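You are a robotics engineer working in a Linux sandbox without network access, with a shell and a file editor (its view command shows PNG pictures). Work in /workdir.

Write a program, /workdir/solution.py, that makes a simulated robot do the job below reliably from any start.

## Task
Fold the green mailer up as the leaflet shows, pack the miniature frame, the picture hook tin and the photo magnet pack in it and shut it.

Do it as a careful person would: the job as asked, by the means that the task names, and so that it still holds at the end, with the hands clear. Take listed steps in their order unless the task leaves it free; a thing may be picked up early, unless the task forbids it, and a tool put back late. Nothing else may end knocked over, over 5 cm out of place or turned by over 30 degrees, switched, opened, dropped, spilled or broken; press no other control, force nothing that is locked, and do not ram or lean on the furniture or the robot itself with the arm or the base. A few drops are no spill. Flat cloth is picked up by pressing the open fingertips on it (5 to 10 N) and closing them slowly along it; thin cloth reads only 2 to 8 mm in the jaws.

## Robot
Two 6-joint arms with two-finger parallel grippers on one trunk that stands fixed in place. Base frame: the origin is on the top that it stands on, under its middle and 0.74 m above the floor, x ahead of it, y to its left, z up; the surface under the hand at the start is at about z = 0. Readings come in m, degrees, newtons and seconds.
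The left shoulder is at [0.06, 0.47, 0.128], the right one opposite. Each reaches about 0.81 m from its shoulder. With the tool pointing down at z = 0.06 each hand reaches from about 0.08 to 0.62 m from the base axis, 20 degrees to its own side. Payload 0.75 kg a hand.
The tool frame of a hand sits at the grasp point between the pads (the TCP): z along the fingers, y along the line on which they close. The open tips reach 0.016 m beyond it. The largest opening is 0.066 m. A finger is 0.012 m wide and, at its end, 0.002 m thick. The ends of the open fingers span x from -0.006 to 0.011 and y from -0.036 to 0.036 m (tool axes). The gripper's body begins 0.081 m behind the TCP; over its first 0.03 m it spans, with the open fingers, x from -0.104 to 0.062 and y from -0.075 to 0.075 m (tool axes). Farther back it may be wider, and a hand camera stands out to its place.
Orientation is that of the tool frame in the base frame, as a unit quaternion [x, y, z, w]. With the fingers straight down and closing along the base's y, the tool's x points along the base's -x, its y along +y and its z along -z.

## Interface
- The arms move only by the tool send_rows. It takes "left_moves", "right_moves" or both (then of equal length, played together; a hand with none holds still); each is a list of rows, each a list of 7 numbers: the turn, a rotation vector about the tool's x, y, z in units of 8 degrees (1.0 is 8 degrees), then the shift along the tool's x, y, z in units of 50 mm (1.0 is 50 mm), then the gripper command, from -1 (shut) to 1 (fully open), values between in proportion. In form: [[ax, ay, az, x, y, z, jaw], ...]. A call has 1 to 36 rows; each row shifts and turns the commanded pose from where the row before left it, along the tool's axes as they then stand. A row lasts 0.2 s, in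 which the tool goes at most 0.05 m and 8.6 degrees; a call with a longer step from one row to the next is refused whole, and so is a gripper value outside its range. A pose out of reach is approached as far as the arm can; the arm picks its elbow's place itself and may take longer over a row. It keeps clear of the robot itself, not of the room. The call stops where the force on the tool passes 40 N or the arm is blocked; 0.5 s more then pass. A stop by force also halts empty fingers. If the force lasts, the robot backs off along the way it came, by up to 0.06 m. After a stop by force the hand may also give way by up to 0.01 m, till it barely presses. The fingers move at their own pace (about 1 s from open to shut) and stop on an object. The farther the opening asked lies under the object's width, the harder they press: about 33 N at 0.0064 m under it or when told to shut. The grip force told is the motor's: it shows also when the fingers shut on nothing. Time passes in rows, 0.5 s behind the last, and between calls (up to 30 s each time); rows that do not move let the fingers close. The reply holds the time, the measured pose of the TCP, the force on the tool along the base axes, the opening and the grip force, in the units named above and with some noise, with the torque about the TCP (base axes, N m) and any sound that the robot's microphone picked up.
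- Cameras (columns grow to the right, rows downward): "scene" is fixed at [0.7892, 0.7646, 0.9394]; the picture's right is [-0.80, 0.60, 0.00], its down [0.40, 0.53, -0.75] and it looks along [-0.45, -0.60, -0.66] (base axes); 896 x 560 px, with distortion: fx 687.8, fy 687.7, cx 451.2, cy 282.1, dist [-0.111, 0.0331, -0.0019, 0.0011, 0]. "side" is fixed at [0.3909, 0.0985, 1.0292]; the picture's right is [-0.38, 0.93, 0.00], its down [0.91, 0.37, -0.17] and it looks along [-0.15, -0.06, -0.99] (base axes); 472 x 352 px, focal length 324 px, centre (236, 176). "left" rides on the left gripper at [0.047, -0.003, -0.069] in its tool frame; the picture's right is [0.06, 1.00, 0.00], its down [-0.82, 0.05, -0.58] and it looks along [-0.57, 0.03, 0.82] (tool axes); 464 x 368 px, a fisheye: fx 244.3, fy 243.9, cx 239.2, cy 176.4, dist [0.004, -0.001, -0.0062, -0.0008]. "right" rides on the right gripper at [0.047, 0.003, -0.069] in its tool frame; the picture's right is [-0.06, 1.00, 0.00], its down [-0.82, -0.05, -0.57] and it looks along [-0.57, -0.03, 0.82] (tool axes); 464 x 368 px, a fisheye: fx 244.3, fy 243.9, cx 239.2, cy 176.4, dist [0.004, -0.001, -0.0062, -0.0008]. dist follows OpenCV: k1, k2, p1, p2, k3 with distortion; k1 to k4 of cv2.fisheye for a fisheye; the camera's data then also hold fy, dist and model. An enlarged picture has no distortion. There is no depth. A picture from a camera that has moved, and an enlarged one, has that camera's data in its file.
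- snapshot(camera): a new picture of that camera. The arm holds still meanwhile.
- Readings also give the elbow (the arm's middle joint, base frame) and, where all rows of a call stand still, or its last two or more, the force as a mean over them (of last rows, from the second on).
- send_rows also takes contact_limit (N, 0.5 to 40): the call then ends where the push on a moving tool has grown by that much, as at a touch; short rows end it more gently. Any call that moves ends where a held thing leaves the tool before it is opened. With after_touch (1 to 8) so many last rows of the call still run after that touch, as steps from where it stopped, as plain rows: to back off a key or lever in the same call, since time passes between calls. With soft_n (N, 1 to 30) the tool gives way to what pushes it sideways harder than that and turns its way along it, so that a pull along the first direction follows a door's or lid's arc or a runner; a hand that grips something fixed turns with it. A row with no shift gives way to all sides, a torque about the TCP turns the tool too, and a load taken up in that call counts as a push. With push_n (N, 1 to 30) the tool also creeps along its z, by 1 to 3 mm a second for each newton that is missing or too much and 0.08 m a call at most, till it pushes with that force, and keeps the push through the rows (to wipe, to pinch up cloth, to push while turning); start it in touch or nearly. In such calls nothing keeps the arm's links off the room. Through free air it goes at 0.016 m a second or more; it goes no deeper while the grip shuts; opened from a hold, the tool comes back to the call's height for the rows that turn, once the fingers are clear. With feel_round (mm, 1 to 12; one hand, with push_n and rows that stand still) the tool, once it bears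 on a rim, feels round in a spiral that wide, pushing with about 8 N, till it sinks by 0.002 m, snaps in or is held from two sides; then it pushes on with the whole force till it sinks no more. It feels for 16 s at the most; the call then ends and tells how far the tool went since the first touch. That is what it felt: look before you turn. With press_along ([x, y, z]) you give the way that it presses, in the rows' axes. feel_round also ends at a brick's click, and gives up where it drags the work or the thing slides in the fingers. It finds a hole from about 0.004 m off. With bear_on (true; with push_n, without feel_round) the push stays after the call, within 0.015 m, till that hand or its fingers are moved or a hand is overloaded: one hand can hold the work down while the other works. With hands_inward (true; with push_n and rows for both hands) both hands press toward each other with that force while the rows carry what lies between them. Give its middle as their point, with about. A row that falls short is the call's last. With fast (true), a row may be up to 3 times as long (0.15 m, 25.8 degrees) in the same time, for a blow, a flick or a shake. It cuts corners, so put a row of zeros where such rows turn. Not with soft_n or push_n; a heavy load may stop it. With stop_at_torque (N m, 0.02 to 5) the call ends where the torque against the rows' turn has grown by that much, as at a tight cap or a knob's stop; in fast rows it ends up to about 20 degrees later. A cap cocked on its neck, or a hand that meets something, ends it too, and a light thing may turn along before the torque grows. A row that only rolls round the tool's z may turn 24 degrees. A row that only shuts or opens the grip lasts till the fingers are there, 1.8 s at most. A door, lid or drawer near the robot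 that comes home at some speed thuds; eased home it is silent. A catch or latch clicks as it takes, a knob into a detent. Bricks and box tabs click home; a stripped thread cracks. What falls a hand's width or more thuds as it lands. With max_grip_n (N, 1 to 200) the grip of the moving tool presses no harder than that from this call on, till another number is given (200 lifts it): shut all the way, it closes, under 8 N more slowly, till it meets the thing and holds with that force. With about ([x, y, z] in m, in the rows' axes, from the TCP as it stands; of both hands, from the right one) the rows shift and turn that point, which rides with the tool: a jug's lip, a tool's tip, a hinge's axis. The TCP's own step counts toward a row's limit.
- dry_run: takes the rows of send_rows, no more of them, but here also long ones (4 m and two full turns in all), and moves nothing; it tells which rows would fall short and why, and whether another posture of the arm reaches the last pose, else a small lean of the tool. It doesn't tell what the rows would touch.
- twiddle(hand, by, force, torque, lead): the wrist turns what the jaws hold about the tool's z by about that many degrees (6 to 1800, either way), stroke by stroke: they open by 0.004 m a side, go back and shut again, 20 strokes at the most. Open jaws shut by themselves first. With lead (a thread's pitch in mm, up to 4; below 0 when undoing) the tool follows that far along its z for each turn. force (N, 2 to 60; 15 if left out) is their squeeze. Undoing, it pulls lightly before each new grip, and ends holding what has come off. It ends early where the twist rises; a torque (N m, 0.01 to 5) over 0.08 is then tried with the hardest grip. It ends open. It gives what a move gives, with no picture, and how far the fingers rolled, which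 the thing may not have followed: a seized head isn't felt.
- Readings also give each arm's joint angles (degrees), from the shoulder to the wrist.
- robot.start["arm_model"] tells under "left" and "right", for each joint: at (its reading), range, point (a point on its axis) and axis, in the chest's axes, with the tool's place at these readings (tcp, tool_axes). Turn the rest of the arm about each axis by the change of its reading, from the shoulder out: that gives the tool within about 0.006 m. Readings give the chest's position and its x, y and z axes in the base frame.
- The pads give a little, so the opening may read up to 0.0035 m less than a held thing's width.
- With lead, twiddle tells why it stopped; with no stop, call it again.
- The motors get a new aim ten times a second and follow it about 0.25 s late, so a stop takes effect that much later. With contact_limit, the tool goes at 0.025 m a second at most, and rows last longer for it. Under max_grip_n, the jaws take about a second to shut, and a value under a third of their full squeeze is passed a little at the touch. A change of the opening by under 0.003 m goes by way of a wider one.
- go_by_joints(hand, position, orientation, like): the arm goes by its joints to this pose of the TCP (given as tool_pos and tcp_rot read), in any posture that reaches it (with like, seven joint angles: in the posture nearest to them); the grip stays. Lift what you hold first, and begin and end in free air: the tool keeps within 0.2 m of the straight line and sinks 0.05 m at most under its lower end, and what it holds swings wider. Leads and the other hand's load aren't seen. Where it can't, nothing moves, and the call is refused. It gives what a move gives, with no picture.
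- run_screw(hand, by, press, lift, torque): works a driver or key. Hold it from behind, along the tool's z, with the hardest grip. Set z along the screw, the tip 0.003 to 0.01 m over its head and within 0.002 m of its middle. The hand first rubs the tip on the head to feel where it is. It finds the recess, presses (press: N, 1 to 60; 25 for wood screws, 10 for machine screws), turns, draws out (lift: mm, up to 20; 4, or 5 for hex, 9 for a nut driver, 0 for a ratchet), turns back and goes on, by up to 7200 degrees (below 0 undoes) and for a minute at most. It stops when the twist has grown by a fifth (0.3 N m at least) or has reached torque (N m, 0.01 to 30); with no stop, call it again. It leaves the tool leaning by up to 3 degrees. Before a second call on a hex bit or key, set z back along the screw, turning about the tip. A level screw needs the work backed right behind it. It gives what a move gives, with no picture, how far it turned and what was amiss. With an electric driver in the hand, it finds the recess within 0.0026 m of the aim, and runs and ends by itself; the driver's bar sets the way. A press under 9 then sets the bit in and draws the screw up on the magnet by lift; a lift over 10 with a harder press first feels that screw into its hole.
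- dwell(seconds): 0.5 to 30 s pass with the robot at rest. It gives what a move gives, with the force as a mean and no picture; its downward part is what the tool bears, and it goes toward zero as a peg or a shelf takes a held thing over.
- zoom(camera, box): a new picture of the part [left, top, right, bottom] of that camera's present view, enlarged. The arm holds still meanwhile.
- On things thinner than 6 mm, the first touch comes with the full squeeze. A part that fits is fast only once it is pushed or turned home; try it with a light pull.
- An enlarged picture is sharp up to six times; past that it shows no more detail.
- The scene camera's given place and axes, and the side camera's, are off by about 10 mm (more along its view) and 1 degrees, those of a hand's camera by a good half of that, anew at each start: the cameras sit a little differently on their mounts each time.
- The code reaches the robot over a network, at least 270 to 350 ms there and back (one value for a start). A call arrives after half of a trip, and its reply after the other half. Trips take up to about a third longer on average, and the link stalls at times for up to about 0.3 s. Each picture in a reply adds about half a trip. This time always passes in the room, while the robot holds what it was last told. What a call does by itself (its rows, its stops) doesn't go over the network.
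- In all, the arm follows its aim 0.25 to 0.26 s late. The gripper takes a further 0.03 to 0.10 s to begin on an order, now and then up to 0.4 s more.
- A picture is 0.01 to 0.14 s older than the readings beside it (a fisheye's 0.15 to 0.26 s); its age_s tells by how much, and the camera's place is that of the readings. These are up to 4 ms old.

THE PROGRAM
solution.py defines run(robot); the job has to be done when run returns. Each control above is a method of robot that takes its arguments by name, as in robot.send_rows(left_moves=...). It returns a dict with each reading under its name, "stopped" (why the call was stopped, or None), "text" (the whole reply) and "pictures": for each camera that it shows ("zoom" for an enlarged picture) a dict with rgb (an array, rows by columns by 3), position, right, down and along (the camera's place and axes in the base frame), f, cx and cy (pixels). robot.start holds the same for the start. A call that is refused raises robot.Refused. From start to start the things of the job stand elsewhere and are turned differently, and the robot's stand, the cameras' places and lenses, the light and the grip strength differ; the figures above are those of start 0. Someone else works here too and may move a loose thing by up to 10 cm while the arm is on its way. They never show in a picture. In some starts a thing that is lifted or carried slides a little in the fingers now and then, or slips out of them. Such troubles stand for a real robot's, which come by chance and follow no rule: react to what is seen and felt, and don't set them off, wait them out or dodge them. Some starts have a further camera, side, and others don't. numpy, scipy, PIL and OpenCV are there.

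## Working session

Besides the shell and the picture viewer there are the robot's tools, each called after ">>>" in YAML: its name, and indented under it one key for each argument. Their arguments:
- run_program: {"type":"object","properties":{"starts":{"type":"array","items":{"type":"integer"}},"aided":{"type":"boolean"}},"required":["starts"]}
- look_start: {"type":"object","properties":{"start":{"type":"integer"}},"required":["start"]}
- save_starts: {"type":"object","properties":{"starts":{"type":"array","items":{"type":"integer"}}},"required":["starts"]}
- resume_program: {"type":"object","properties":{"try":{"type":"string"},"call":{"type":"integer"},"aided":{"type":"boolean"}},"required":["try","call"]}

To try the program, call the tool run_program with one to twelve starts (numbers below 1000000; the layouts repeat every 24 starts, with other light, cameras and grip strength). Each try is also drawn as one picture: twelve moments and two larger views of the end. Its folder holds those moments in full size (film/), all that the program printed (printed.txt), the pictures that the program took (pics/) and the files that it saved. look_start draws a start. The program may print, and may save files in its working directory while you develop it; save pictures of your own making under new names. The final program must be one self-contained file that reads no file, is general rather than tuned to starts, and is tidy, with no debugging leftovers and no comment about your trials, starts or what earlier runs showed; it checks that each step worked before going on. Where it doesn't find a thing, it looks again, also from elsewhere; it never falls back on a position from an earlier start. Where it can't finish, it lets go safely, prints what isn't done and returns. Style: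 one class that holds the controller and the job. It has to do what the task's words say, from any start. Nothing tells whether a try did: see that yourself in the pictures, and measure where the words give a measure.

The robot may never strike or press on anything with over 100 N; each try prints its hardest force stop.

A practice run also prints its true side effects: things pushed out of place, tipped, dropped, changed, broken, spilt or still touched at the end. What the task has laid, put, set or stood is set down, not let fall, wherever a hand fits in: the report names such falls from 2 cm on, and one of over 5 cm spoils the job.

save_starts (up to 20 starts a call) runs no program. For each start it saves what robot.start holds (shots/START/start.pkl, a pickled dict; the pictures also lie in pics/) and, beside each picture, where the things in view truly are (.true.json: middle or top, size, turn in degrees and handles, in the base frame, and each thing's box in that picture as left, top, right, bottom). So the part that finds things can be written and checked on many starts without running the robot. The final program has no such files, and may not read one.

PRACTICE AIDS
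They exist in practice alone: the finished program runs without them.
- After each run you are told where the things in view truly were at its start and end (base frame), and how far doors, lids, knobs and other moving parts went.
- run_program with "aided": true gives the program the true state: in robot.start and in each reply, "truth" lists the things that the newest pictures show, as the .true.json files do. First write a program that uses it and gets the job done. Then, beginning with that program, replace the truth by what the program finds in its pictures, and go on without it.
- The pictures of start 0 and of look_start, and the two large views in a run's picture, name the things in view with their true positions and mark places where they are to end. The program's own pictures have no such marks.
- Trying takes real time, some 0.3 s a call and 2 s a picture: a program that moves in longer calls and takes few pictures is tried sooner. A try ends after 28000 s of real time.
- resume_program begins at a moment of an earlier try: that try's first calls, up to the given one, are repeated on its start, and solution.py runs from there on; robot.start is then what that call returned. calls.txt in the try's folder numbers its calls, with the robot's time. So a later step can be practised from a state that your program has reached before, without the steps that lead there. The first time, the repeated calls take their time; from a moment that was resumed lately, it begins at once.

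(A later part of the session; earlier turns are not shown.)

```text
truly, at the start (base frame, m): green mailer middle [0.29, -0.061, 0.002], turned 69.0 degrees; miniature frame middle [0.225, 0.256, 0.013], turned -23.0 degrees; green mailer inside top [0.286, -0.059, 0.003], turned 69.0 degrees; picture hook tin middle [0.258, 0.335, 0.013], turned -23.0 degrees; photo magnet pack middle [0.291, 0.413, 0.013], turned -23.0 degrees; gift tray middle [0.258, 0.335, 0.006], turned -23.0 degrees; green mailer left front ear middle [0.334, -0.2, 0.002], turned to -0.0 degrees (shut 90.0, open 0.0); green mailer left inner wall middle [0.216, -0.253, 0.002], turned to 0.0 degrees (shut 90.0, open 0.0); green mailer left wall top middle [0.23, -0.217, 0.002], turned to 0.0 degrees (shut 90.0, open 0.0); green mailer right inner wall middle [0.363, 0.132, 0.002], turned to 0.0 degrees (shut 90.0, open 0.0); green mailer left outer wall middle [0.244, -0.181, 0.002], turned to -0.0 degrees (shut 90.0, open 0.0); green mailer right wall top middle [0.35, 0.096, 0.002], turned to 0.0 degrees (shut 90.0, open 0.0); green mailer right outer wall middle [0.336, 0.06, 0.002], turned to -0.0 degrees (shut 90.0, open 0.0); green mailer front wall middle [0.376, -0.093, 0.002], turned to 0.0 degrees (shut 90.0, open 0.0); green mailer right back ear middle [0.246, 0.079, 0.002], turned to 0.0 degrees (shut 90.0, open 0.0); green mailer right lid wing middle [0.158, 0.105, 0.002], turned to 0.0 degrees (shut 90.0, open 0.0)
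truly, at the end (base frame, m): green mailer middle [0.287, 0.016, 0.002], turned 88.0 degrees; miniature frame middle [0.279, 0.015, 0.011], turned -8.0 degrees; green mailer inside top [0.283, 0.016, 0.003], turned 88.0 degrees; picture hook tin middle [0.279, 0.013, 0.027], turned 10.0 degrees; photo magnet pack middle [0.282, 0.013, 0.043], turned -2.0 degrees; gift tray middle [0.258, 0.335, 0.006], turned -23.0 degrees; green mailer right wall top middle [0.29, 0.106, 0.073], turned to 82.2 degrees (shut 90.0, open 0.0); green mailer right outer wall middle [0.29, 0.109, 0.037], turned to 89.7 degrees (shut 90.0, open 0.0); green mailer right back ear middle [0.259, 0.107, 0.035], turned to 89.5 degrees (shut 90.0, open 0.0); green mailer right inner wall middle [0.29, 0.102, 0.039], turned to 97.1 degrees (shut 90.0, open 0.0); green mailer right front ear middle [0.325, 0.104, 0.038], turned to 89.5 degrees (shut 90.0, open 0.0); green mailer right lid wing middle [0.288, 0.097, 0.044], turned to 91.1 degrees (shut 90.0, open 0.0); green mailer left wall top middle [0.283, -0.074, 0.073], turned to 79.9 degrees (shut 90.0, open 0.0); green mailer left outer wall middle [0.283, -0.078, 0.037], turned to 89.7 degrees (shut 90.0, open 0.0); green mailer left front ear middle [0.319, -0.076, 0.038], turned to 89.5 degrees (shut 90.0, open 0.0); green mailer left back ear middle [0.253, -0.073, 0.035], turned to 89.5 degrees (shut 90.0, open 0.0)
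truly, parts that move: green mailer left front ear turns from 90 (shut) to 0 (open) degrees: -0 at the start, -22.5 to 137.5 on the way, 89.5 at the end; green mailer left inner wall turns from 90 (shut) to 0 (open) degrees: 0 at the start, 0 to 109.2 on the way, 99.4 at the end; green mailer left wall top turns from 90 (shut) to 0 (open) degrees: 0 at the start, -0.5 to 89.1 on the way, 79.9 at the end; green mailer right inner wall turns from 90 (shut) to 0 (open) degrees: 0 at the start, 0 to 110.5 on the way, 97.1 at the end; green mailer left outer wall turns from 90 (shut) to 0 (open) degrees: -0 at the start, -4.6 to 90.4 on the way, 89.7 at the end; green mailer right wall top turns from 90 (shut) to 0 (open) degrees: 0 at the start, 0 to 97 on the way, 82.2 at the end; green mailer right outer wall turns from 90 (shut) to 0 (open) degrees: -0 at the start, -0 to 90.4 on the way, 89.7 at the end; green mailer front wall turns from 90 (shut) to 0 (open) degrees: 0 at the start, 0 to 146.5 on the way, 83.4 at the end

start 8: the program ran to its end; ended at 912 s after 533 calls; force stops 1, the hardest at 40 N; side effects: none; picture: runs/076_start8/film.png
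truly, at the start (base frame, m): green mailer middle [0.185, -0.067, 0.002], turned 82.0 degrees; miniature frame middle [0.247, 0.312, 0.013], turned 92.0 degrees; green mailer inside top [0.181, -0.067, 0.003], turned 82.0 degrees; picture hook tin middle [0.162, 0.31, 0.013], turned 92.0 degrees; photo magnet pack middle [0.077, 0.308, 0.013], turned 92.0 degrees; gift tray middle [0.162, 0.31, 0.006], turned 92.0 degrees; green mailer left front ear middle [0.259, -0.194, 0.002], turned to -0.0 degrees (shut 90.0, open 0.0); green mailer left inner wall middle [0.156, -0.271, 0.002], turned to 0.0 degrees (shut 90.0, open 0.0); green mailer left wall top middle [0.162, -0.233, 0.002], turned to 0.0 degrees (shut 90.0, open 0.0); green mailer left outer wall middle [0.167, -0.195, 0.002], turned to -0.0 degrees (shut 90.0, open 0.0); green mailer right inner wall middle [0.215, 0.137, 0.002], turned to 0.0 degrees (shut 90.0, open 0.0); green mailer right wall top middle [0.209, 0.099, 0.002], turned to 0.0 degrees (shut 90.0, open 0.0)
truly, at the end (base frame, m): green mailer middle [0.273, 0.014, 0.002], turned 92.0 degrees; miniature frame middle [0.265, 0.013, 0.011], turned 177.0 degrees; green mailer inside top [0.269, 0.014, 0.003], turned 92.0 degrees; picture hook tin middle [0.266, 0.012, 0.027], turned 150.0 degrees; photo magnet pack middle [0.266, 0.013, 0.043], turned -177.0 degrees; gift tray middle [0.162, 0.31, 0.006], turned 92.0 degrees; green mailer right wall top middle [0.27, 0.104, 0.073], turned to 82.1 degrees (shut 90.0, open 0.0); green mailer right outer wall middle [0.27, 0.107, 0.037], turned to 89.7 degrees (shut 90.0, open 0.0); green mailer right front ear middle [0.302, 0.105, 0.036], turned to 89.5 degrees (shut 90.0, open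 0.0); green mailer right inner wall middle [0.27, 0.1, 0.039], turned to 97.2 degrees (shut 90.0, open 0.0); green mailer right back ear middle [0.239, 0.103, 0.035], turned to 89.5 degrees (shut 90.0, open 0.0); green mailer right lid wing middle [0.268, 0.095, 0.044], turned to 91.0 degrees (shut 90.0, open 0.0); green mailer left wall top middle [0.277, -0.076, 0.073], turned to 82.5 degrees (shut 90.0, open 0.0); green mailer left outer wall middle [0.277, -0.08, 0.037], turned to 89.7 degrees (shut 90.0, open 0.0); green mailer left back ear middle [0.247, -0.077, 0.035], turned to 89.5 degrees (shut 90.0, open 0.0); green mailer left inner wall middle [0.277, -0.072, 0.038], turned to 96.9 degrees (shut 90.0, open 0.0)
truly, parts that move: green mailer left front ear turns from 90 (shut) to 0 (open) degrees: -0 at the start, -27.1 to 172 on the way, 89.5 at the end; green mailer left inner wall turns from 90 (shut) to 0 (open) degrees: 0 at the start, 0 to 109.5 on the way, 96.9 at the end; green mailer left wall top turns from 90 (shut) to 0 (open) degrees: 0 at the start, -0.4 to 98 on the way, 82.5 at the end; green mailer left outer wall turns from 90 (shut) to 0 (open) degrees: -0 at the start, -0.2 to 90.4 on the way, 89.7 at the end; green mailer right inner wall turns from 90 (shut) to 0 (open) degrees: 0 at the start, 0 to 110 on the way, 97.2 at the end; green mailer right wall top turns from 90 (shut) to 0 (open) degrees: 0 at the start, 0 to 97.9 on the way, 82.1 at the end; green mailer left back ear turns from 90 (shut) to 0 (open) degrees: 0 at the start, -63.9 to 172 on the way, 89.5 at the end; green mailer front wall turns from 90 (shut) to 0 (open) degrees: 0 at the start, 0 to 148.2 on the way, 88.3 at the end

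start 10: the program ran to its end; ended at 885 s after 530 calls; force stops 0; side effects: none; picture: runs/076_start10/film.png
truly, at the start (base frame, m): green mailer middle [0.249, -0.027, 0.002], turned 60.0 degrees; miniature frame middle [0.193, 0.323, 0.013], turned 110.0 degrees; green mailer inside top [0.246, -0.025, 0.003], turned 60.0 degrees; picture hook tin middle [0.113, 0.295, 0.013], turned 110.0 degrees; photo magnet pack middle [0.033, 0.266, 0.013], turned 110.0 degrees; green mailer right outer wall middle [0.313, 0.085, 0.002], turned to -0.0 degrees (shut 90.0, open 0.0); green mailer front wall middle [0.329, -0.072, 0.002], turned to 0.0 degrees (shut 90.0, open 0.0); green mailer right front ear middle [0.385, 0.028, 0.002], turned to -0.0 degrees (shut 90.0, open 0.0); green mailer back wall middle [0.169, 0.018, 0.002], turned to -0.0 degrees (shut 90.0, open 0.0); green mailer right wall top middle [0.332, 0.119, 0.002], turned to 0.0 degrees (shut 90.0, open 0.0); green mailer right back ear middle [0.227, 0.118, 0.002], turned to 0.0 degrees (shut 90.0, open 0.0); green mailer right inner wall middle [0.351, 0.152, 0.002], turned to 0.0 degrees (shut 90.0, open 0.0); green mailer left outer wall middle [0.186, -0.139, 0.002], turned to -0.0 degrees (shut 90.0, open 0.0); green mailer left front ear middle [0.271, -0.172, 0.002], turned to -0.0 degrees (shut 90.0, open 0.0); green mailer left back ear middle [0.114, -0.083, 0.002], turned to 0.0 degrees (shut 90.0, open 0.0); green mailer lid middle [0.091, 0.063, 0.002], turned to -0.0 degrees (shut 90.0, open 0.0)
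truly, at the end (base frame, m): green mailer middle [0.281, 0.015, 0.002], turned 89.0 degrees; miniature frame middle [0.274, 0.015, 0.011], turned 179.0 degrees; picture hook tin middle [0.273, 0.015, 0.027], turned -177.0 degrees; photo magnet pack middle [0.272, 0.017, 0.043], turned 179.0 degrees; gift tray middle [0.113, 0.295, 0.006], turned 110.0 degrees; green mailer right wall top middle [0.282, 0.105, 0.073], turned to 84.0 degrees (shut 90.0, open 0.0); green mailer right outer wall middle [0.282, 0.109, 0.037], turned to 89.6 degrees (shut 90.0, open 0.0); green mailer right back ear middle [0.251, 0.106, 0.035], turned to 89.5 degrees (shut 90.0, open 0.0); green mailer right inner wall middle [0.282, 0.101, 0.038], turned to 95.4 degrees (shut 90.0, open 0.0); green mailer right front ear middle [0.314, 0.105, 0.036], turned to 89.5 degrees (shut 90.0, open 0.0); green mailer right lid wing middle [0.28, 0.097, 0.044], turned to 91.0 degrees (shut 90.0, open 0.0); green mailer left wall top middle [0.28, -0.075, 0.073], turned to 83.1 degrees (shut 90.0, open 0.0); green mailer left outer wall middle [0.28, -0.078, 0.037], turned to 89.7 degrees (shut 90.0, open 0.0); green mailer left back ear middle [0.249, -0.075, 0.035], turned to 89.5 degrees (shut 90.0, open 0.0); green mailer left front ear middle [0.312, -0.075, 0.036], turned to 89.5 degrees (shut 90.0, open 0.0); green mailer left inner wall middle [0.28, -0.071, 0.038], turned to 96.3 degrees (shut 90.0, open 0.0)
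truly, parts that move: green mailer right outer wall turns from 90 (shut) to 0 (open) degrees: -0 at the start, -0 to 90.4 on the way, 89.6 at the end; green mailer front wall turns from 90 (shut) to 0 (open) degrees: 0 at the start, 0 to 148 on the way, 89.2 at the end; green mailer right front ear turns from 90 (shut) to 0 (open) degrees: -0 at the start, -26.4 to 172 on the way, 89.5 at the end; green mailer back wall turns from 90 (shut) to 0 (open) degrees: -0 at the start, -0 to 157.9 on the way, 91.1 at the end; green mailer right wall top turns from 90 (shut) to 0 (open) degrees: 0 at the start, 0 to 98 on the way, 84 at the end; green mailer right back ear turns from 90 (shut) to 0 (open) degrees: 0 at the start, -59.4 to 172 on the way, 89.5 at the end; green mailer right inner wall turns from 90 (shut) to 0 (open) degrees: 0 at the start, 0 to 109.2 on the way, 95.4 at the end; green mailer left outer wall turns from 90 (shut) to 0 (open) degrees: -0 at the start, -0.1 to 90.4 on the way, 89.7 at the end

start 11: the program ran to its end; ended at 968 s after 562 calls; force stops 1, the hardest at 40 N; side effects: none; picture: runs/076_start11/film.png
truly, at the start (base frame, m): green mailer middle [0.241, -0.129, 0.002], turned 116.0 degrees; miniature frame middle [0.336, 0.328, 0.013], turned 103.0 degrees; green mailer inside top [0.237, -0.131, 0.003], turned 116.0 degrees; picture hook tin middle [0.253, 0.308, 0.013], turned 103.0 degrees; photo magnet pack middle [0.17, 0.289, 0.013], turned 103.0 degrees; green mailer right front ear middle [0.272, 0.014, 0.002], turned to -0.0 degrees (shut 90.0, open 0.0); green mailer front wall middle [0.323, -0.089, 0.002], turned to 0.0 degrees (shut 90.0, open 0.0); green mailer right outer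 wall middle [0.185, -0.013, 0.002], turned to -0.0 degrees (shut 90.0, open 0.0); green mailer left front ear middle [0.373, -0.193, 0.002], turned to -0.0 degrees (shut 90.0, open 0.0); green mailer right wall top middle [0.168, 0.022, 0.002], turned to 0.0 degrees (shut 90.0, open 0.0); green mailer right inner wall middle [0.151, 0.056, 0.002], turned to 0.0 degrees (shut 90.0, open 0.0); gift tray middle [0.253, 0.308, 0.006], turned 103.0 degrees; green mailer left outer wall middle [0.297, -0.245, 0.002], turned to -0.0 degrees (shut 90.0, open 0.0); green mailer right back ear middle [0.109, -0.065, 0.002], turned to 0.0 degrees (shut 90.0, open 0.0); green mailer back wall middle [0.158, -0.169, 0.002], turned to -0.0 degrees (shut 90.0, open 0.0); green mailer left wall top middle [0.314, -0.28, 0.002], turned to 0.0 degrees (shut 90.0, open 0.0)
truly, at the end (base frame, m): green mailer middle [0.271, 0.011, 0.002], turned 92.0 degrees; miniature frame middle [0.267, 0.012, 0.011], turned -178.0 degrees; photo magnet pack middle [0.267, 0.011, 0.043], turned -170.0 degrees; gift tray middle [0.252, 0.308, 0.006], turned 103.0 degrees; green mailer right wall top middle [0.268, 0.101, 0.073], turned to 83.6 degrees (shut 90.0, open 0.0); green mailer right outer wall middle [0.268, 0.104, 0.037], turned to 89.6 degrees (shut 90.0, open 0.0); green mailer left wall top middle [0.274, -0.079, 0.073], turned to 82.8 degrees (shut 90.0, open 0.0); green mailer right inner wall middle [0.268, 0.097, 0.038], turned to 95.8 degrees (shut 90.0, open 0.0); green mailer right back ear middle [0.238, 0.1, 0.035], turned to 89.5 degrees (shut 90.0, open 0.0); green mailer right lid wing middle [0.267, 0.092, 0.044], turned to 91.1 degrees (shut 90.0, open 0.0); green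 mailer left outer wall middle [0.275, -0.083, 0.037], turned to 89.7 degrees (shut 90.0, open 0.0); green mailer left back ear middle [0.244, -0.08, 0.035], turned to 89.5 degrees (shut 90.0, open 0.0); green mailer left inner wall middle [0.274, -0.075, 0.038], turned to 96.5 degrees (shut 90.0, open 0.0); green mailer left front ear middle [0.307, -0.078, 0.036], turned to 89.5 degrees (shut 90.0, open 0.0); green mailer left lid wing middle [0.272, -0.07, 0.044], turned to 91.9 degrees (shut 90.0, open 0.0)
truly, parts that move: green mailer right front ear turns from 90 (shut) to 0 (open) degrees: -0 at the start, -25 to 172 on the way, 89.5 at the end; green mailer front wall turns from 90 (shut) to 0 (open) degrees: 0 at the start, 0 to 147.5 on the way, 88.4 at the end; green mailer right outer wall turns from 90 (shut) to 0 (open) degrees: -0 at the start, -0 to 90.4 on the way, 89.6 at the end; green mailer left front ear turns from 90 (shut) to 0 (open) degrees: -0 at the start, -25 to 172 on the way, 89.5 at the end; green mailer right wall top turns from 90 (shut) to 0 (open) degrees: 0 at the start, 0 to 97.8 on the way, 83.6 at the end; green mailer right inner wall turns from 90 (shut) to 0 (open) degrees: 0 at the start, -0.1 to 110.9 on the way, 95.8 at the end; green mailer left outer wall turns from 90 (shut) to 0 (open) degrees: -0 at the start, -0.1 to 90.4 on the way, 89.7 at the end; green mailer right back ear turns from 90 (shut) to 0 (open) degrees: 0 at the start, -59.4 to 172 on the way, 89.5 at the end

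start 13: the program ran to its end; ended at 986 s after 589 calls; force stops 0; side effects: none; picture: runs/076_start13/film.png
truly, at the start (base frame, m): green mailer middle [0.301, -0.123, 0.002], turned 93.0 degrees; miniature frame middle [0.207, 0.389, 0.013], turned -144.0 degrees; green mailer inside top [0.297, -0.123, 0.003], turned 93.0 degrees; picture hook tin middle [0.257, 0.321, 0.013], turned -144.0 degrees; photo magnet pack middle [0.307, 0.252, 0.013], turned -144.0 degrees; green mailer right outer wall middle [0.295, 0.006, 0.002], turned to -0.0 degrees (shut 90.0, open 0.0); green mailer right wall top middle [0.293, 0.045, 0.002], turned to 0.0 degrees (shut 90.0, open 0.0); green mailer right back ear middle [0.205, -0.012, 0.002], turned to 0.0 degrees (shut 90.0, open 0.0); green mailer right inner wall middle [0.292, 0.083, 0.002], turned to 0.0 degrees (shut 90.0, open 0.0); green mailer right front ear middle [0.386, -0.004, 0.002], turned to -0.0 degrees (shut 90.0, open 0.0); green mailer back wall middle [0.209, -0.127, 0.002], turned to -0.0 degrees (shut 90.0, open 0.0); green mailer front wall middle [0.393, -0.119, 0.002], turned to 0.0 degrees (shut 90.0, open 0.0); green mailer right lid wing middle [0.114, -0.023, 0.002], turned to 0.0 degrees (shut 90.0, open 0.0); green mailer lid middle [0.119, -0.132, 0.002], turned to -0.0 degrees (shut 90.0, open 0.0); green mailer left outer wall middle [0.307, -0.252, 0.002], turned to -0.0 degrees (shut 90.0, open 0.0); green mailer left back ear middle [0.216, -0.242, 0.002], turned to 0.0 degrees (shut 90.0, open 0.0)
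truly, at the end (base frame, m): green mailer middle [0.276, 0.008, 0.002], turned 95.0 degrees; miniature frame middle [0.265, 0.005, 0.011], turned -173.0 degrees; green mailer inside top [0.272, 0.008, 0.003], turned 95.0 degrees; picture hook tin middle [0.264, 0.007, 0.027], turned -100.0 degrees; photo magnet pack middle [0.265, 0.006, 0.043], turned -172.0 degrees; gift tray middle [0.257, 0.321, 0.006], turned -144.0 degrees; green mailer right wall top middle [0.268, 0.098, 0.073], turned to 84.6 degrees (shut 90.0, open 0.0); green mailer right outer wall middle [0.268, 0.102, 0.037], turned to 89.6 degrees (shut 90.0, open 0.0); green mailer right front ear middle [0.302, 0.101, 0.037], turned to 89.5 degrees (shut 90.0, open 0.0); green mailer right inner wall middle [0.268, 0.095, 0.038], turned to 94.8 degrees (shut 90.0, open 0.0); green mailer left wall top middle [0.284, -0.081, 0.073], turned to 83.1 degrees (shut 90.0, open 0.0); green mailer right lid wing middle [0.267, 0.089, 0.044], turned to 92.1 degrees (shut 90.0, open 0.0); green mailer right back ear middle [0.237, 0.095, 0.035], turned to 89.5 degrees (shut 90.0, open 0.0); green mailer left outer wall middle [0.285, -0.085, 0.037], turned to 89.7 degrees (shut 90.0, open 0.0); green mailer left back ear middle [0.254, -0.084, 0.035], turned to 89.5 degrees (shut 90.0, open 0.0); green mailer left inner wall middle [0.284, -0.078, 0.038], turned to 96.2 degrees (shut 90.0, open 0.0)
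truly, parts that move: green mailer right outer wall turns from 90 (shut) to 0 (open) degrees: -0 at the start, -0 to 90.4 on the way, 89.6 at the end; green mailer right wall top turns from 90 (shut) to 0 (open) degrees: 0 at the start, 0 to 98.5 on the way, 84.6 at the end; green mailer right back ear turns from 90 (shut) to 0 (open) degrees: 0 at the start, -63.2 to 172 on the way, 89.5 at the end; green mailer right inner wall turns from 90 (shut) to 0 (open) degrees: 0 at the start, -1.6 to 110 on the way, 94.8 at the end; green mailer right front ear turns from 90 (shut) to 0 (open) degrees: -0 at the start, -25 to 172 on the way, 89.5 at the end; green mailer back wall turns from 90 (shut) to 0 (open) degrees: -0 at the start, -0 to 159.6 on the way, 91.1 at the end; green mailer front wall turns from 90 (shut) to 0 (open) degrees: 0 at the start, 0 to 147.5 on the way, 85.7 at the end; green mailer right lid wing turns from 90 (shut) to 0 (open) degrees: 0 at the start, -21.8 to 172 on the way, 92.1 at the end

start 16: the program ran to its end; ended at 935 s after 548 calls; force stops 0; side effects: none; picture: runs/076_start16/film.png
truly, at the start (base frame, m): green mailer middle [0.246, -0.076, 0.002], turned 67.0 degrees; miniature frame middle [0.013, 0.308, 0.013], turned -92.0 degrees; green mailer inside top [0.243, -0.074, 0.003], turned 67.0 degrees; picture hook tin middle [0.098, 0.305, 0.013], turned -92.0 degrees; photo magnet pack middle [0.183, 0.301, 0.013], turned -92.0 degrees; green mailer left front ear middle [0.285, -0.217, 0.002], turned to -0.0 degrees (shut 90.0, open 0.0); green mailer left inner wall middle [0.166, -0.266, 0.002], turned to 0.0 degrees (shut 90.0, open 0.0); green mailer right inner wall middle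 [0.327, 0.114, 0.002], turned to 0.0 degrees (shut 90.0, open 0.0); gift tray middle [0.098, 0.305, 0.006], turned -92.0 degrees; green mailer left wall top middle [0.181, -0.231, 0.002], turned to 0.0 degrees (shut 90.0, open 0.0); green mailer right wall top middle [0.312, 0.079, 0.002], turned to 0.0 degrees (shut 90.0, open 0.0); green mailer left outer wall middle [0.196, -0.195, 0.002], turned to -0.0 degrees (shut 90.0, open 0.0); green mailer right back ear middle [0.208, 0.065, 0.002], turned to 0.0 degrees (shut 90.0, open 0.0); green mailer right outer wall middle [0.297, 0.043, 0.002], turned to -0.0 degrees (shut 90.0, open 0.0); green mailer right lid wing middle [0.121, 0.095, 0.002], turned to 0.0 degrees (shut 90.0, open 0.0); green mailer front wall middle [0.331, -0.112, 0.002], turned to 0.0 degrees (shut 90.0, open 0.0)
truly, at the end (base frame, m): green mailer middle [0.27, 0.021, 0.002], turned 92.0 degrees; miniature frame middle [0.265, 0.02, 0.011], turned 1.0 degrees; green mailer inside top [0.266, 0.021, 0.003], turned 92.0 degrees; picture hook tin middle [0.266, 0.02, 0.027], turned -13.0 degrees; photo magnet pack middle [0.265, 0.02, 0.043], turned 2.0 degrees; gift tray middle [0.098, 0.305, 0.006], turned -92.0 degrees; green mailer right wall top middle [0.267, 0.112, 0.073], turned to 84.2 degrees (shut 90.0, open 0.0); green mailer right outer wall middle [0.267, 0.115, 0.037], turned to 89.6 degrees (shut 90.0, open 0.0); green mailer right front ear middle [0.299, 0.113, 0.036], turned to 89.5 degrees (shut 90.0, open 0.0); green mailer right inner wall middle [0.267, 0.108, 0.038], turned to 95.2 degrees (shut 90.0, open 0.0); green mailer right back ear middle [0.236, 0.11, 0.035], turned to 89.5 degrees (shut 90.0, open 0.0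); green mailer right lid wing middle [0.266, 0.103, 0.044], turned to 91.3 degrees (shut 90.0, open 0.0); green mailer left wall top middle [0.274, -0.069, 0.073], turned to 82.7 degrees (shut 90.0, open 0.0); green mailer left outer wall middle [0.274, -0.072, 0.037], turned to 89.7 degrees (shut 90.0, open 0.0); green mailer left back ear middle [0.243, -0.07, 0.035], turned to 89.5 degrees (shut 90.0, open 0.0); green mailer left inner wall middle [0.274, -0.065, 0.038], turned to 96.7 degrees (shut 90.0, open 0.0)
truly, parts that move: green mailer left front ear turns from 90 (shut) to 0 (open) degrees: -0 at the start, -25.8 to 172 on the way, 89.5 at the end; green mailer left inner wall turns from 90 (shut) to 0 (open) degrees: 0 at the start, 0 to 109.2 on the way, 96.7 at the end; green mailer right inner wall turns from 90 (shut) to 0 (open) degrees: 0 at the start, -1.1 to 109.1 on the way, 95.2 at the end; green mailer left wall top turns from 90 (shut) to 0 (open) degrees: 0 at the start, -0.4 to 97.9 on the way, 82.7 at the end; green mailer right wall top turns from 90 (shut) to 0 (open) degrees: 0 at the start, 0 to 98 on the way, 84.2 at the end; green mailer left outer wall turns from 90 (shut) to 0 (open) degrees: -0 at the start, -2.4 to 90.4 on the way, 89.7 at the end; green mailer right back ear turns from 90 (shut) to 0 (open) degrees: 0 at the start, -58.5 to 172 on the way, 89.5 at the end; green mailer right outer wall turns from 90 (shut) to 0 (open) degrees: -0 at the start, -0 to 90.4 on the way, 89.6 at the end

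start 20: the program ran to its end; ended at 977 s after 556 calls; force stops 0; side effects: none; picture: runs/076_start20/film.png
truly, at the start (base frame, m): green mailer middle [0.203, -0.039, 0.002], turned 85.0 degrees; miniature frame middle [0.013, 0.248, 0.013], turned -76.0 degrees; green mailer inside top [0.199, -0.038, 0.003], turned 85.0 degrees; picture hook tin middle [0.096, 0.269, 0.013], turned -76.0 degrees; photo magnet pack middle [0.178, 0.29, 0.013], turned -76.0 degrees; gift tray middle [0.096, 0.269, 0.006], turned -76.0 degrees; green mailer right inner wall middle [0.223, 0.166, 0.002], turned to 0.0 degrees (shut 90.0, open 0.0); green mailer right wall top middle [0.219, 0.128, 0.002], turned to 0.0 degrees (shut 90.0, open 0.0); green mailer left inner wall middle [0.184, -0.244, 0.002], turned to 0.0 degrees (shut 90.0, open 0.0); green mailer left front ear middle [0.283, -0.162, 0.002], turned to -0.0 degrees (shut 90.0, open 0.0); green mailer left wall top middle [0.188, -0.206, 0.002], turned to 0.0 degrees (shut 90.0, open 0.0); green mailer right outer wall middle [0.216, 0.09, 0.002], turned to -0.0 degrees (shut 90.0, open 0.0); green mailer right front ear middle [0.304, 0.067, 0.002], turned to -0.0 degrees (shut 90.0, open 0.0); green mailer left outer wall middle [0.191, -0.167, 0.002], turned to -0.0 degrees (shut 90.0, open 0.0); green mailer right back ear middle [0.124, 0.084, 0.002], turned to 0.0 degrees (shut 90.0, open 0.0)
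truly, at the end (base frame, m): green mailer middle [0.273, 0.014, 0.002], turned 93.0 degrees; miniature frame middle [0.267, 0.013, 0.011], turned 4.0 degrees; green mailer inside top [0.269, 0.014, 0.003], turned 93.0 degrees; picture hook tin middle [0.263, 0.013, 0.027], turned 8.0 degrees; photo magnet pack middle [0.265, 0.014, 0.043], turned 16.0 degrees; gift tray middle [0.096, 0.269, 0.006], turned -76.0 degrees; green mailer right wall top middle [0.268, 0.104, 0.073], turned to 82.5 degrees (shut 90.0, open 0.0); green mailer right outer wall middle [0.268, 0.108, 0.037], turned to 89.7 degrees (shut 90.0, open 0.0); green mailer right front ear middle [0.3, 0.106, 0.036], turned to 89.5 degrees (shut 90.0, open 0.0); green mailer right inner wall middle [0.268, 0.1, 0.038], turned to 96.9 degrees (shut 90.0, open 0.0); green mailer right back ear middle [0.238, 0.103, 0.035], turned to 89.5 degrees (shut 90.0, open 0.0); green mailer right lid wing middle [0.267, 0.095, 0.044], turned to 91.4 degrees (shut 90.0, open 0.0); green mailer left wall top middle [0.277, -0.076, 0.073], turned to 82.8 degrees (shut 90.0, open 0.0); green mailer left outer wall middle [0.277, -0.079, 0.037], turned to 89.7 degrees (shut 90.0, open 0.0); green mailer left back ear middle [0.247, -0.077, 0.035], turned to 89.5 degrees (shut 90.0, open 0.0); green mailer left inner wall middle [0.277, -0.072, 0.038], turned to 96.6 degrees (shut 90.0, open 0.0)
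truly, parts that move: green mailer right inner wall turns from 90 (shut) to 0 (open) degrees: 0 at the start, 0 to 109.7 on the way, 96.9 at the end; green mailer right wall top turns from 90 (shut) to 0 (open) degrees: 0 at the start, 0 to 96.3 on the way, 82.5 at the end; green mailer left inner wall turns from 90 (shut) to 0 (open) degrees: 0 at the start, -0.1 to 109.4 on the way, 96.6 at the end; green mailer left front ear turns from 90 (shut) to 0 (open) degrees: -0 at the start, -20.6 to 172 on the way, 89.5 at the end; green mailer left wall top turns from 90 (shut) to 0 (open) degrees: 0 at the start, -0.5 to 95.6 on the way, 82.8 at the end; green mailer right outer wall turns from 90 (shut) to 0 (open) degrees: -0 at the start, -0 to 90.5 on the way, 89.7 at the end; green mailer right front ear turns from 90 (shut) to 0 (open) degrees: -0 at the start, -20.6 to 172 on the way, 89.5 at the end; green mailer left outer wall turns from 90 (shut) to 0 (open) degrees: -0 at the start, -0.1 to 90.4 on the way, 89.7 at the end

start 21: the program ran to its end; ended at 266 s after 162 calls; force stops 6, the hardest at 40 N; side effects: none; picture: runs/076_start21/film.png
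truly, at the start (base frame, m): green mailer middle [0.137, 0.065, 0.002], turned -99.0 degrees; miniature frame middle [0.32, -0.49, 0.013], turned 18.0 degrees; green mailer inside top [0.141, 0.065, 0.003], turned -99.0 degrees; picture hook tin middle [0.294, -0.409, 0.013], turned 18.0 degrees; photo magnet pack middle [0.267, -0.329, 0.013], turned 18.0 degrees; gift tray middle [0.294, -0.409, 0.006], turned 18.0 degrees; green mailer left inner wall middle [0.169, 0.269, 0.002], turned to 0.0 degrees (shut 90.0, open 0.0); green mailer right inner wall middle [0.105, -0.138, 0.002], turned to 0.0 degrees (shut 90.0, open 0.0); green mailer left lid wing middle [0.333, 0.144, 0.002], turned to 0.0 degrees (shut 90.0, open 0.0); green mailer left wall top middle [0.163, 0.231, 0.002], turned to 0.0 degrees (shut 90.0, open 0.0); green mailer left back ear middle [0.244, 0.165, 0.002], turned to 0.0 degrees (shut 90.0, open 0.0); green mailer right lid wing middle [0.3, -0.07, 0.002], turned to 0.0 degrees (shut 90.0, open 0.0); green mailer right wall top middle [0.111, -0.1, 0.002], turned to 0.0 degrees (shut 90.0, open 0.0); green mailer right back ear middle [0.208, -0.062, 0.002], turned to 0.0 degrees (shut 90.0, open 0.0); green mailer left outer wall middle [0.157, 0.193, 0.002], turned to -0.0 degrees (shut 90.0, open 0.0)
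truly, at the end (base frame, m): green mailer middle [0.174, 0.073, 0.002], turned -139.0 degrees; miniature frame middle [0.32, -0.49, 0.013], turned 18.0 degrees; green mailer inside top [0.177, 0.07, 0.003], turned -139.0 degrees; picture hook tin middle [0.294, -0.409, 0.013], turned 18.0 degrees; photo magnet pack middle [0.267, -0.329, 0.013], turned 18.0 degrees; gift tray middle [0.294, -0.409, 0.006], turned 18.0 degrees; green mailer left front ear middle [0.203, 0.217, 0.002], turned to 0.3 degrees (shut 90.0, open 0.0); green mailer left inner wall middle [0.331, 0.207, 0.002], turned to -0.0 degrees (shut 90.0, open 0.0); green mailer left wall top middle [0.302, 0.183, 0.002], turned to -0.0 degrees (shut 90.0, open 0.0); green mailer left outer wall middle [0.272, 0.157, 0.002], turned to 0.0 degrees (shut 90.0, open 0.0); green mailer right lid wing middle [0.211, -0.136, 0.002], turned to 0.5 degrees (shut 90.0, open 0.0); green mailer tuck flap middle [0.35, -0.131, 0.002], turned to 0.0 degrees (shut 90.0, open 0.0); green mailer front wall middle [0.115, 0.143, 0.002], turned to 0.2 degrees (shut 90.0, open 0.0); green mailer left back ear middle [0.321, 0.079, 0.002], turned to 0.7 degrees (shut 90.0, open 0.0)
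truly, parts that move: green mailer left inner wall turns from 90 (shut) to 0 (open) degrees: 0 at the start, -0.1 to 0 on the way, -0 at the end; green mailer right inner wall turns from 90 (shut) to 0 (open) degrees: 0 at the start, -0.2 to 0 on the way, -0.1 at the end; green mailer left lid wing turns from 90 (shut) to 0 (open) degrees: 0 at the start, 0 to 0.4 on the way, 0.4 at the end; green mailer left wall top turns from 90 (shut) to 0 (open) degrees: 0 at the start, -0.1 to 0 on the way, -0 at the end; green mailer left back ear turns from 90 (shut) to 0 (open) degrees: 0 at the start, 0 to 0.7 on the way, 0.7 at the end; green mailer right lid wing turns from 90 (shut) to 0 (open) degrees: 0 at the start, 0 to 0.5 on the way, 0.5 at the end; green mailer right wall top turns from 90 (shut) to 0 (open) degrees: 0 at the start, -0.1 to 0 on the way, -0 at the end; green mailer right back ear turns from 90 (shut) to 0 (open) degrees: 0 at the start, 0 to 0.6 on the way, 0.6 at the end

start 22: the program ran to its end; ended at 697 s after 409 calls; force stops 1, the hardest at 40 N; side effects: none; picture: runs/076_start22/film.png
truly, at the start (base frame, m): green mailer middle [0.276, 0.005, 0.002], turned 106.0 degrees; miniature frame middle [0.029, 0.307, 0.013], turned -84.0 degrees; green mailer inside top [0.272, 0.003, 0.003], turned 106.0 degrees; picture hook tin middle [0.113, 0.315, 0.013], turned -84.0 degrees; photo magnet pack middle [0.198, 0.324, 0.013], turned -84.0 degrees; green mailer front wall middle [0.364, 0.03, 0.002], turned to 0.0 degrees (shut 90.0, open 0.0); green mailer back wall middle [0.187, -0.021, 0.002], turned to -0.0 degrees (shut 90.0, open 0.0); green mailer left outer wall middle [0.311, -0.12, 0.002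], turned to -0.0 degrees (shut 90.0, open 0.0); green mailer right outer wall middle [0.241, 0.129, 0.002], turned to -0.0 degrees (shut 90.0, open 0.0); green mailer left front ear middle [0.395, -0.081, 0.002], turned to -0.0 degrees (shut 90.0, open 0.0); green mailer right front ear middle [0.332, 0.14, 0.002], turned to -0.0 degrees (shut 90.0, open 0.0); green mailer left back ear middle [0.22, -0.131, 0.002], turned to 0.0 degrees (shut 90.0, open 0.0); green mailer right back ear middle [0.157, 0.091, 0.002], turned to 0.0 degrees (shut 90.0, open 0.0); green mailer left wall top middle [0.322, -0.157, 0.002], turned to 0.0 degrees (shut 90.0, open 0.0); green mailer right wall top middle [0.23, 0.166, 0.002], turned to 0.0 degrees (shut 90.0, open 0.0); green mailer lid middle [0.101, -0.045, 0.002], turned to -0.0 degrees (shut 90.0, open 0.0)
truly, at the end (base frame, m): green mailer middle [0.286, 0.015, 0.002], turned 91.0 degrees; miniature frame middle [0.029, 0.307, 0.013], turned -84.0 degrees; green mailer inside top [0.282, 0.015, 0.003], turned 91.0 degrees; picture hook tin middle [0.113, 0.315, 0.013], turned -84.0 degrees; photo magnet pack middle [0.198, 0.324, 0.013], turned -84.0 degrees; gift tray middle [0.113, 0.315, 0.006], turned -84.0 degrees; green mailer right lid wing middle [0.223, 0.122, 0.127], turned to -0.2 degrees (shut 90.0, open 0.0); green mailer left lid wing middle [0.228, -0.095, 0.127], turned to -1.2 degrees (shut 90.0, open 0.0); green mailer right wall top middle [0.284, 0.105, 0.073], turned to 83.2 degrees (shut 90.0, open 0.0); green mailer right outer wall middle [0.284, 0.108, 0.037], turned to 89.6 degrees (shut 90.0, open 0.0); green mailer right back ear middle [0.251, 0.104, 0.036], turned to 89.5 degrees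 (shut 90.0, open 0.0); green mailer right front ear middle [0.317, 0.106, 0.037], turned to 89.5 degrees (shut 90.0, open 0.0); green mailer right inner wall middle [0.284, 0.101, 0.038], turned to 96.2 degrees (shut 90.0, open 0.0); green mailer left wall top middle [0.288, -0.075, 0.073], turned to 82.0 degrees (shut 90.0, open 0.0); green mailer left outer wall middle [0.288, -0.079, 0.037], turned to 89.6 degrees (shut 90.0, open 0.0); green mailer left back ear middle [0.256, -0.076, 0.036], turned to 89.5 degrees (shut 90.0, open 0.0)
truly, parts that move: green mailer front wall turns from 90 (shut) to 0 (open) degrees: 0 at the start, 0 to 148.3 on the way, 86.3 at the end; green mailer back wall turns from 90 (shut) to 0 (open) degrees: -0 at the start, -0 to 157.4 on the way, 88.5 at the end; green mailer left outer wall turns from 90 (shut) to 0 (open) degrees: -0 at the start, -0.3 to 90.4 on the way, 89.6 at the end; green mailer right outer wall turns from 90 (shut) to 0 (open) degrees: -0 at the start, -0 to 90.4 on the way, 89.6 at the end; green mailer left front ear turns from 90 (shut) to 0 (open) degrees: -0 at the start, -27.4 to 172 on the way, 89.5 at the end; green mailer right front ear turns from 90 (shut) to 0 (open) degrees: -0 at the start, -27.4 to 172 on the way, 89.5 at the end; green mailer left back ear turns from 90 (shut) to 0 (open) degrees: 0 at the start, -62.5 to 172 on the way, 89.5 at the end; green mailer right back ear turns from 90 (shut) to 0 (open) degrees: 0 at the start, -58 to 172 on the way, 89.5 at the end
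```

```bash
cd /workdir; for d in runs/076_start*; do echo "-- $d"; grep -E "TROUBLE|FAILED|DONE|STOP|REFUSED|GAP" $d/log.txt | cut -c1-190; done
```

```text
-- runs/076_start1
  STOP raise_back:1221 stopped in row 2 (left hand): the held thing left the tool; the commanded pose is now the measured one
  REFUSED swing_wrist:914 a move was refused (it found no way there; nothing moved)
  STOP shut:1748 stopped in row 3 (right hand): the held thing left the tool; the commanded pose is now the measured one
GAP 0.5 [np.float64(75.0), np.float64(74.5)] lid 91.3 tuck 88.2
DONE {'F': 83, 'o+': 90, 'fe+': 90, 't+': 84, 'B': 91, 'be+': 90, 'i+': 96, 'fe-': 90, 'o-': 90, 'be-': 90, 'lid': 91, 'i-': 96, 't-': 83, 'w-': 92, 'w+': 92, 'tuck': 88} ['[-9,4,11]', '[-9,
-- runs/076_start10
GAP 0.5 [np.float64(75.5), np.float64(75.0)] lid 91.3 tuck 88.3
DONE {'o+': 90, 'F': 89, 'fe+': 90, 'B': 91, 't+': 84, 'be+': 90, 'i+': 95, 'fe-': 90, 'o-': 90, 'be-': 90, 'lid': 91, 'i-': 96, 't-': 83, 'w+': 91, 'tuck': 88, 'w-': 91} ['[-8,-1,11]', '[-9
-- runs/076_start11
  STOP slide:1042 stopped in row 2 (right hand): the force on the tool passed its limit at 40 N (the readings are from after the
  STOP roll_side:1415 stopped in row 1 (left hand): the held thing left the tool; the commanded pose is now the measured one
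  STOP shut:1748 stopped in row 4 (right hand): the held thing left the tool; the commanded pose is now the measured one
GAP 0.0 [np.float64(77.0), np.float64(77.0)] lid 91.3 tuck 88.3
DONE {'fe+': 90, 'F': 88, 'o+': 90, 'fe-': 90, 't+': 84, 'i+': 96, 'o-': 90, 'be+': 90, 'B': 91, 't-': 83, 'i-': 96, 'be-': 90, 'w-': 92, 'lid': 91, 'tuck': 88, 'w+': 91} ['[-6,4,11]', '[-9,
-- runs/076_start13
GAP 0.0 [np.float64(75.0), np.float64(75.0)] lid 91.3 tuck 88.2
DONE {'o+': 90, 't+': 85, 'be+': 90, 'i+': 95, 'fe+': 90, 'B': 91, 'F': 86, 'w+': 92, 'lid': 91, 'o-': 90, 'be-': 90, 'i-': 96, 't-': 83, 'w-': 91, 'fe-': 90, 'tuck': 88} ['[-15,-3,11]', '[-
-- runs/076_start16
  STOP lead_tuck_in:1706 stopped in row 1 (right hand): the held thing left the tool; the commanded pose is now the measured one
GAP 0.5 [np.float64(75.0), np.float64(75.5)] lid 91.3 tuck 88.3
DONE {'fe-': 90, 'i-': 97, 'i+': 95, 't-': 83, 't+': 84, 'o-': 90, 'be+': 90, 'o+': 90, 'w+': 91, 'F': 88, 'be-': 90, 'fe+': 90, 'B': 91, 'lid': 91, 'tuck': 88, 'w-': 91} ['[-3,2,11]', '[-2,
-- runs/076_start2
TROUBLE RuntimeError('the right arm cannot reach a pose') ['<lambda>:1812', 'fold_ears:1353', 'fold_in:1772', '<lambda>:1353', 'fold_ear:1283', 'move:832', 'check_reach:788']
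TROUBLE RuntimeError('the front ear- crease did not stay folded') ['<lambda>:1812', 'fold_ears:1353', 'fold_in:1774']
TROUBLE RuntimeError('the right arm cannot reach a pose') ['<lambda>:1812', 'fold_ears:1353', 'fold_in:1772', '<lambda>:1353', 'fold_ear:1282', 'fly:887', 'move:832', 'check_reach:788']
TROUBLE RuntimeError('the right arm cannot reach a pose') ['<lambda>:1812', 'fold_ears:1353', 'fold_in:1772', '<lambda>:1353', 'fold_ear:1282', 'fly:887', 'move:832', 'check_reach:788']
FAILED RuntimeError(RuntimeError('the right arm cannot reach a pose')) ['attempt:1803']
-- runs/076_start20
GAP 1.0 [np.float64(75.0), np.float64(74.0)] lid 91.3 tuck 88.3
DONE {'i+': 97, 't+': 82, 'i-': 97, 'fe-': 90, 't-': 83, 'o+': 90, 'fe+': 90, 'o-': 90, 'be+': 90, 'be-': 90, 'F': 89, 'B': 91, 'w+': 91, 'lid': 91, 'w-': 92, 'tuck': 88} ['[-5,0,11]', '[-9,
-- runs/076_start21
  STOP slide:1042 stopped in row 2 (right hand): the force on the tool passed its limit at 40 N (the readings are from after the
  STOP slide:1042 stopped in row 5 (right hand): the force on the tool passed its limit at 40 N (the readings are from after the
  STOP slide:1042 stopped in row 3 (right hand): the force on the tool passed its limit at 40 N (the readings are from after the
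  STOP slide:1042 stopped in row 4 (right hand): the force on the tool passed its limit at 40 N (the readings are from after the
  STOP slide:1042 stopped in row 4 (left hand): the force on the tool passed its limit at 40 N (the readings are from after the 
TROUBLE RuntimeError('the mailer did not slide into place') ['<lambda>:1807', 'fold_in:1772', 'crease_front:1128', 'turn_round:1011', 'slide:1048']
  STOP slide:1042 stopped in row 6 (left hand): the force on the tool passed its limit at 40 N (the readings are from after the 
TROUBLE RuntimeError('the mailer was lost from sight') ['<lambda>:1807', 'fold_in:1772', 'crease_front:1128', 'turn_round:1011', 'slide:1031', 'look:630']
TROUBLE RuntimeError('the mailer was lost from sight') ['look:630']
TROUBLE RuntimeError('the mailer was lost from sight') ['look:630']
FAILED RuntimeError(RuntimeError('the mailer was lost from sight')) ['attempt:1803']
-- runs/076_start22
  STOP slide:1042 stopped in row 3 (left hand): the force on the tool passed its limit at 40 N (the readings are from after the 
  STOP roll_side:1411 stopped in row 6 (left hand): the held thing left the tool; the commanded pose is now the measured one
TROUBLE RuntimeError('the miniature frame was not found') ['<lambda>:1814', 'pack:1525', 'locate:1514']
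TROUBLE RuntimeError('the left arm cannot reach a pose') ['<lambda>:1814', 'pack:1525', 'locate:1507', 'go_round:1497', 'go:902', 'fly:887', 'move:832', 'check_reach:788']
TROUBLE RuntimeError('the left arm cannot reach a pose') ['<lambda>:1814', 'pack:1525', 'locate:1507', 'go_round:1497', 'go:902', 'fly:887', 'move:832', 'check_reach:788']
TROUBLE RuntimeError('the miniature frame was not found') ['<lambda>:1814', 'pack:1525', 'locate:1514']
FAILED RuntimeError(RuntimeError('the miniature frame was not found')) ['attempt:1803']
-- runs/076_start4
  STOP slide:1042 stopped in row 2 (right hand): the force on the tool passed its limit at 40 N (the readings are from after the
  STOP raise_back:1221 stopped in row 3 (left hand): the held thing left the tool; the commanded pose is now the measured one
TROUBLE RuntimeError('the photo magnet pack is no longer under the hand') ['<lambda>:1814', 'pack:1539']
GAP 0.5 [np.float64(73.5), np.float64(74.0)] lid 91.3 tuck 88.2
DONE {'i-': 96, 't-': 83, 'fe-': 90, 'o-': 90, 'i+': 96, 'be-': 90, 't+': 83, 'be+': 90, 'w+': 91, 'o+': 90, 'B': 91, 'fe+': 90, 'F': 87, 'lid': 91, 'tuck': 88, 'w-': 91} ['[-3,-2,11]', '[0,
-- runs/076_start6
  REFUSED swing_wrist:914 a move was refused (it found no way there; nothing moved)
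TROUBLE RuntimeError('the right arm cannot reach a pose') ['<lambda>:1812', 'fold_ears:1353', 'fold_in:1772', '<lambda>:1353', 'fold_ear:1280', 'fly:887', 'move:832', 'check_reach:788']
TROUBLE RuntimeError('the right arm cannot reach a pose') ['<lambda>:1812', 'fold_ears:1353', 'fold_in:1772', '<lambda>:1353', 'fold_ear:1282', 'fly:887', 'move:832', 'check_reach:788']
TROUBLE RuntimeError('the right arm cannot reach a pose') ['<lambda>:1812', 'fold_ears:1353', 'fold_in:1772', '<lambda>:1353', 'fold_ear:1282', 'fly:887', 'move:832', 'check_reach:788']
TROUBLE RuntimeError('the flap of the lid slipped from under the finger') ['shut:1745', 'lead_tuck_in:1708']
  STOP shut:1748 stopped in row 4 (right hand): the held thing left the tool; the commanded pose is now the measured one
GAP 0.5 [np.float64(75.5), np.float64(75.0)] lid 91.3 tuck 88.2
DONE {'fe-': 90, 'i-': 99, 't-': 80, 'i+': 97, 'o-': 90, 't+': 82, 'o+': 90, 'F': 83, 'be+': 90, 'w+': 91, 'be-': 90, 'fe+': 90, 'B': 91, 'lid': 91, 'tuck': 88, 'w-': 91} ['[-7,-1,11]', '[-7
-- runs/076_start8
  STOP slide:1042 stopped in row 4 (left hand): the force on the tool passed its limit at 40 N (the readings are from after the 
GAP 0.5 [np.float64(75.0), np.float64(74.5)] lid 91.3 tuck 88.3
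DONE {'fe-': 90, 'i-': 97, 't-': 82, 'o-': 90, 'i+': 97, 't+': 82, 'be-': 90, 'F': 88, 'fe+': 90, 'o+': 90, 'be+': 90, 'B': 91, 'w+': 91, 'lid': 91, 'w-': 92, 'tuck': 88} ['[-9,-2,11]', '[-8
```

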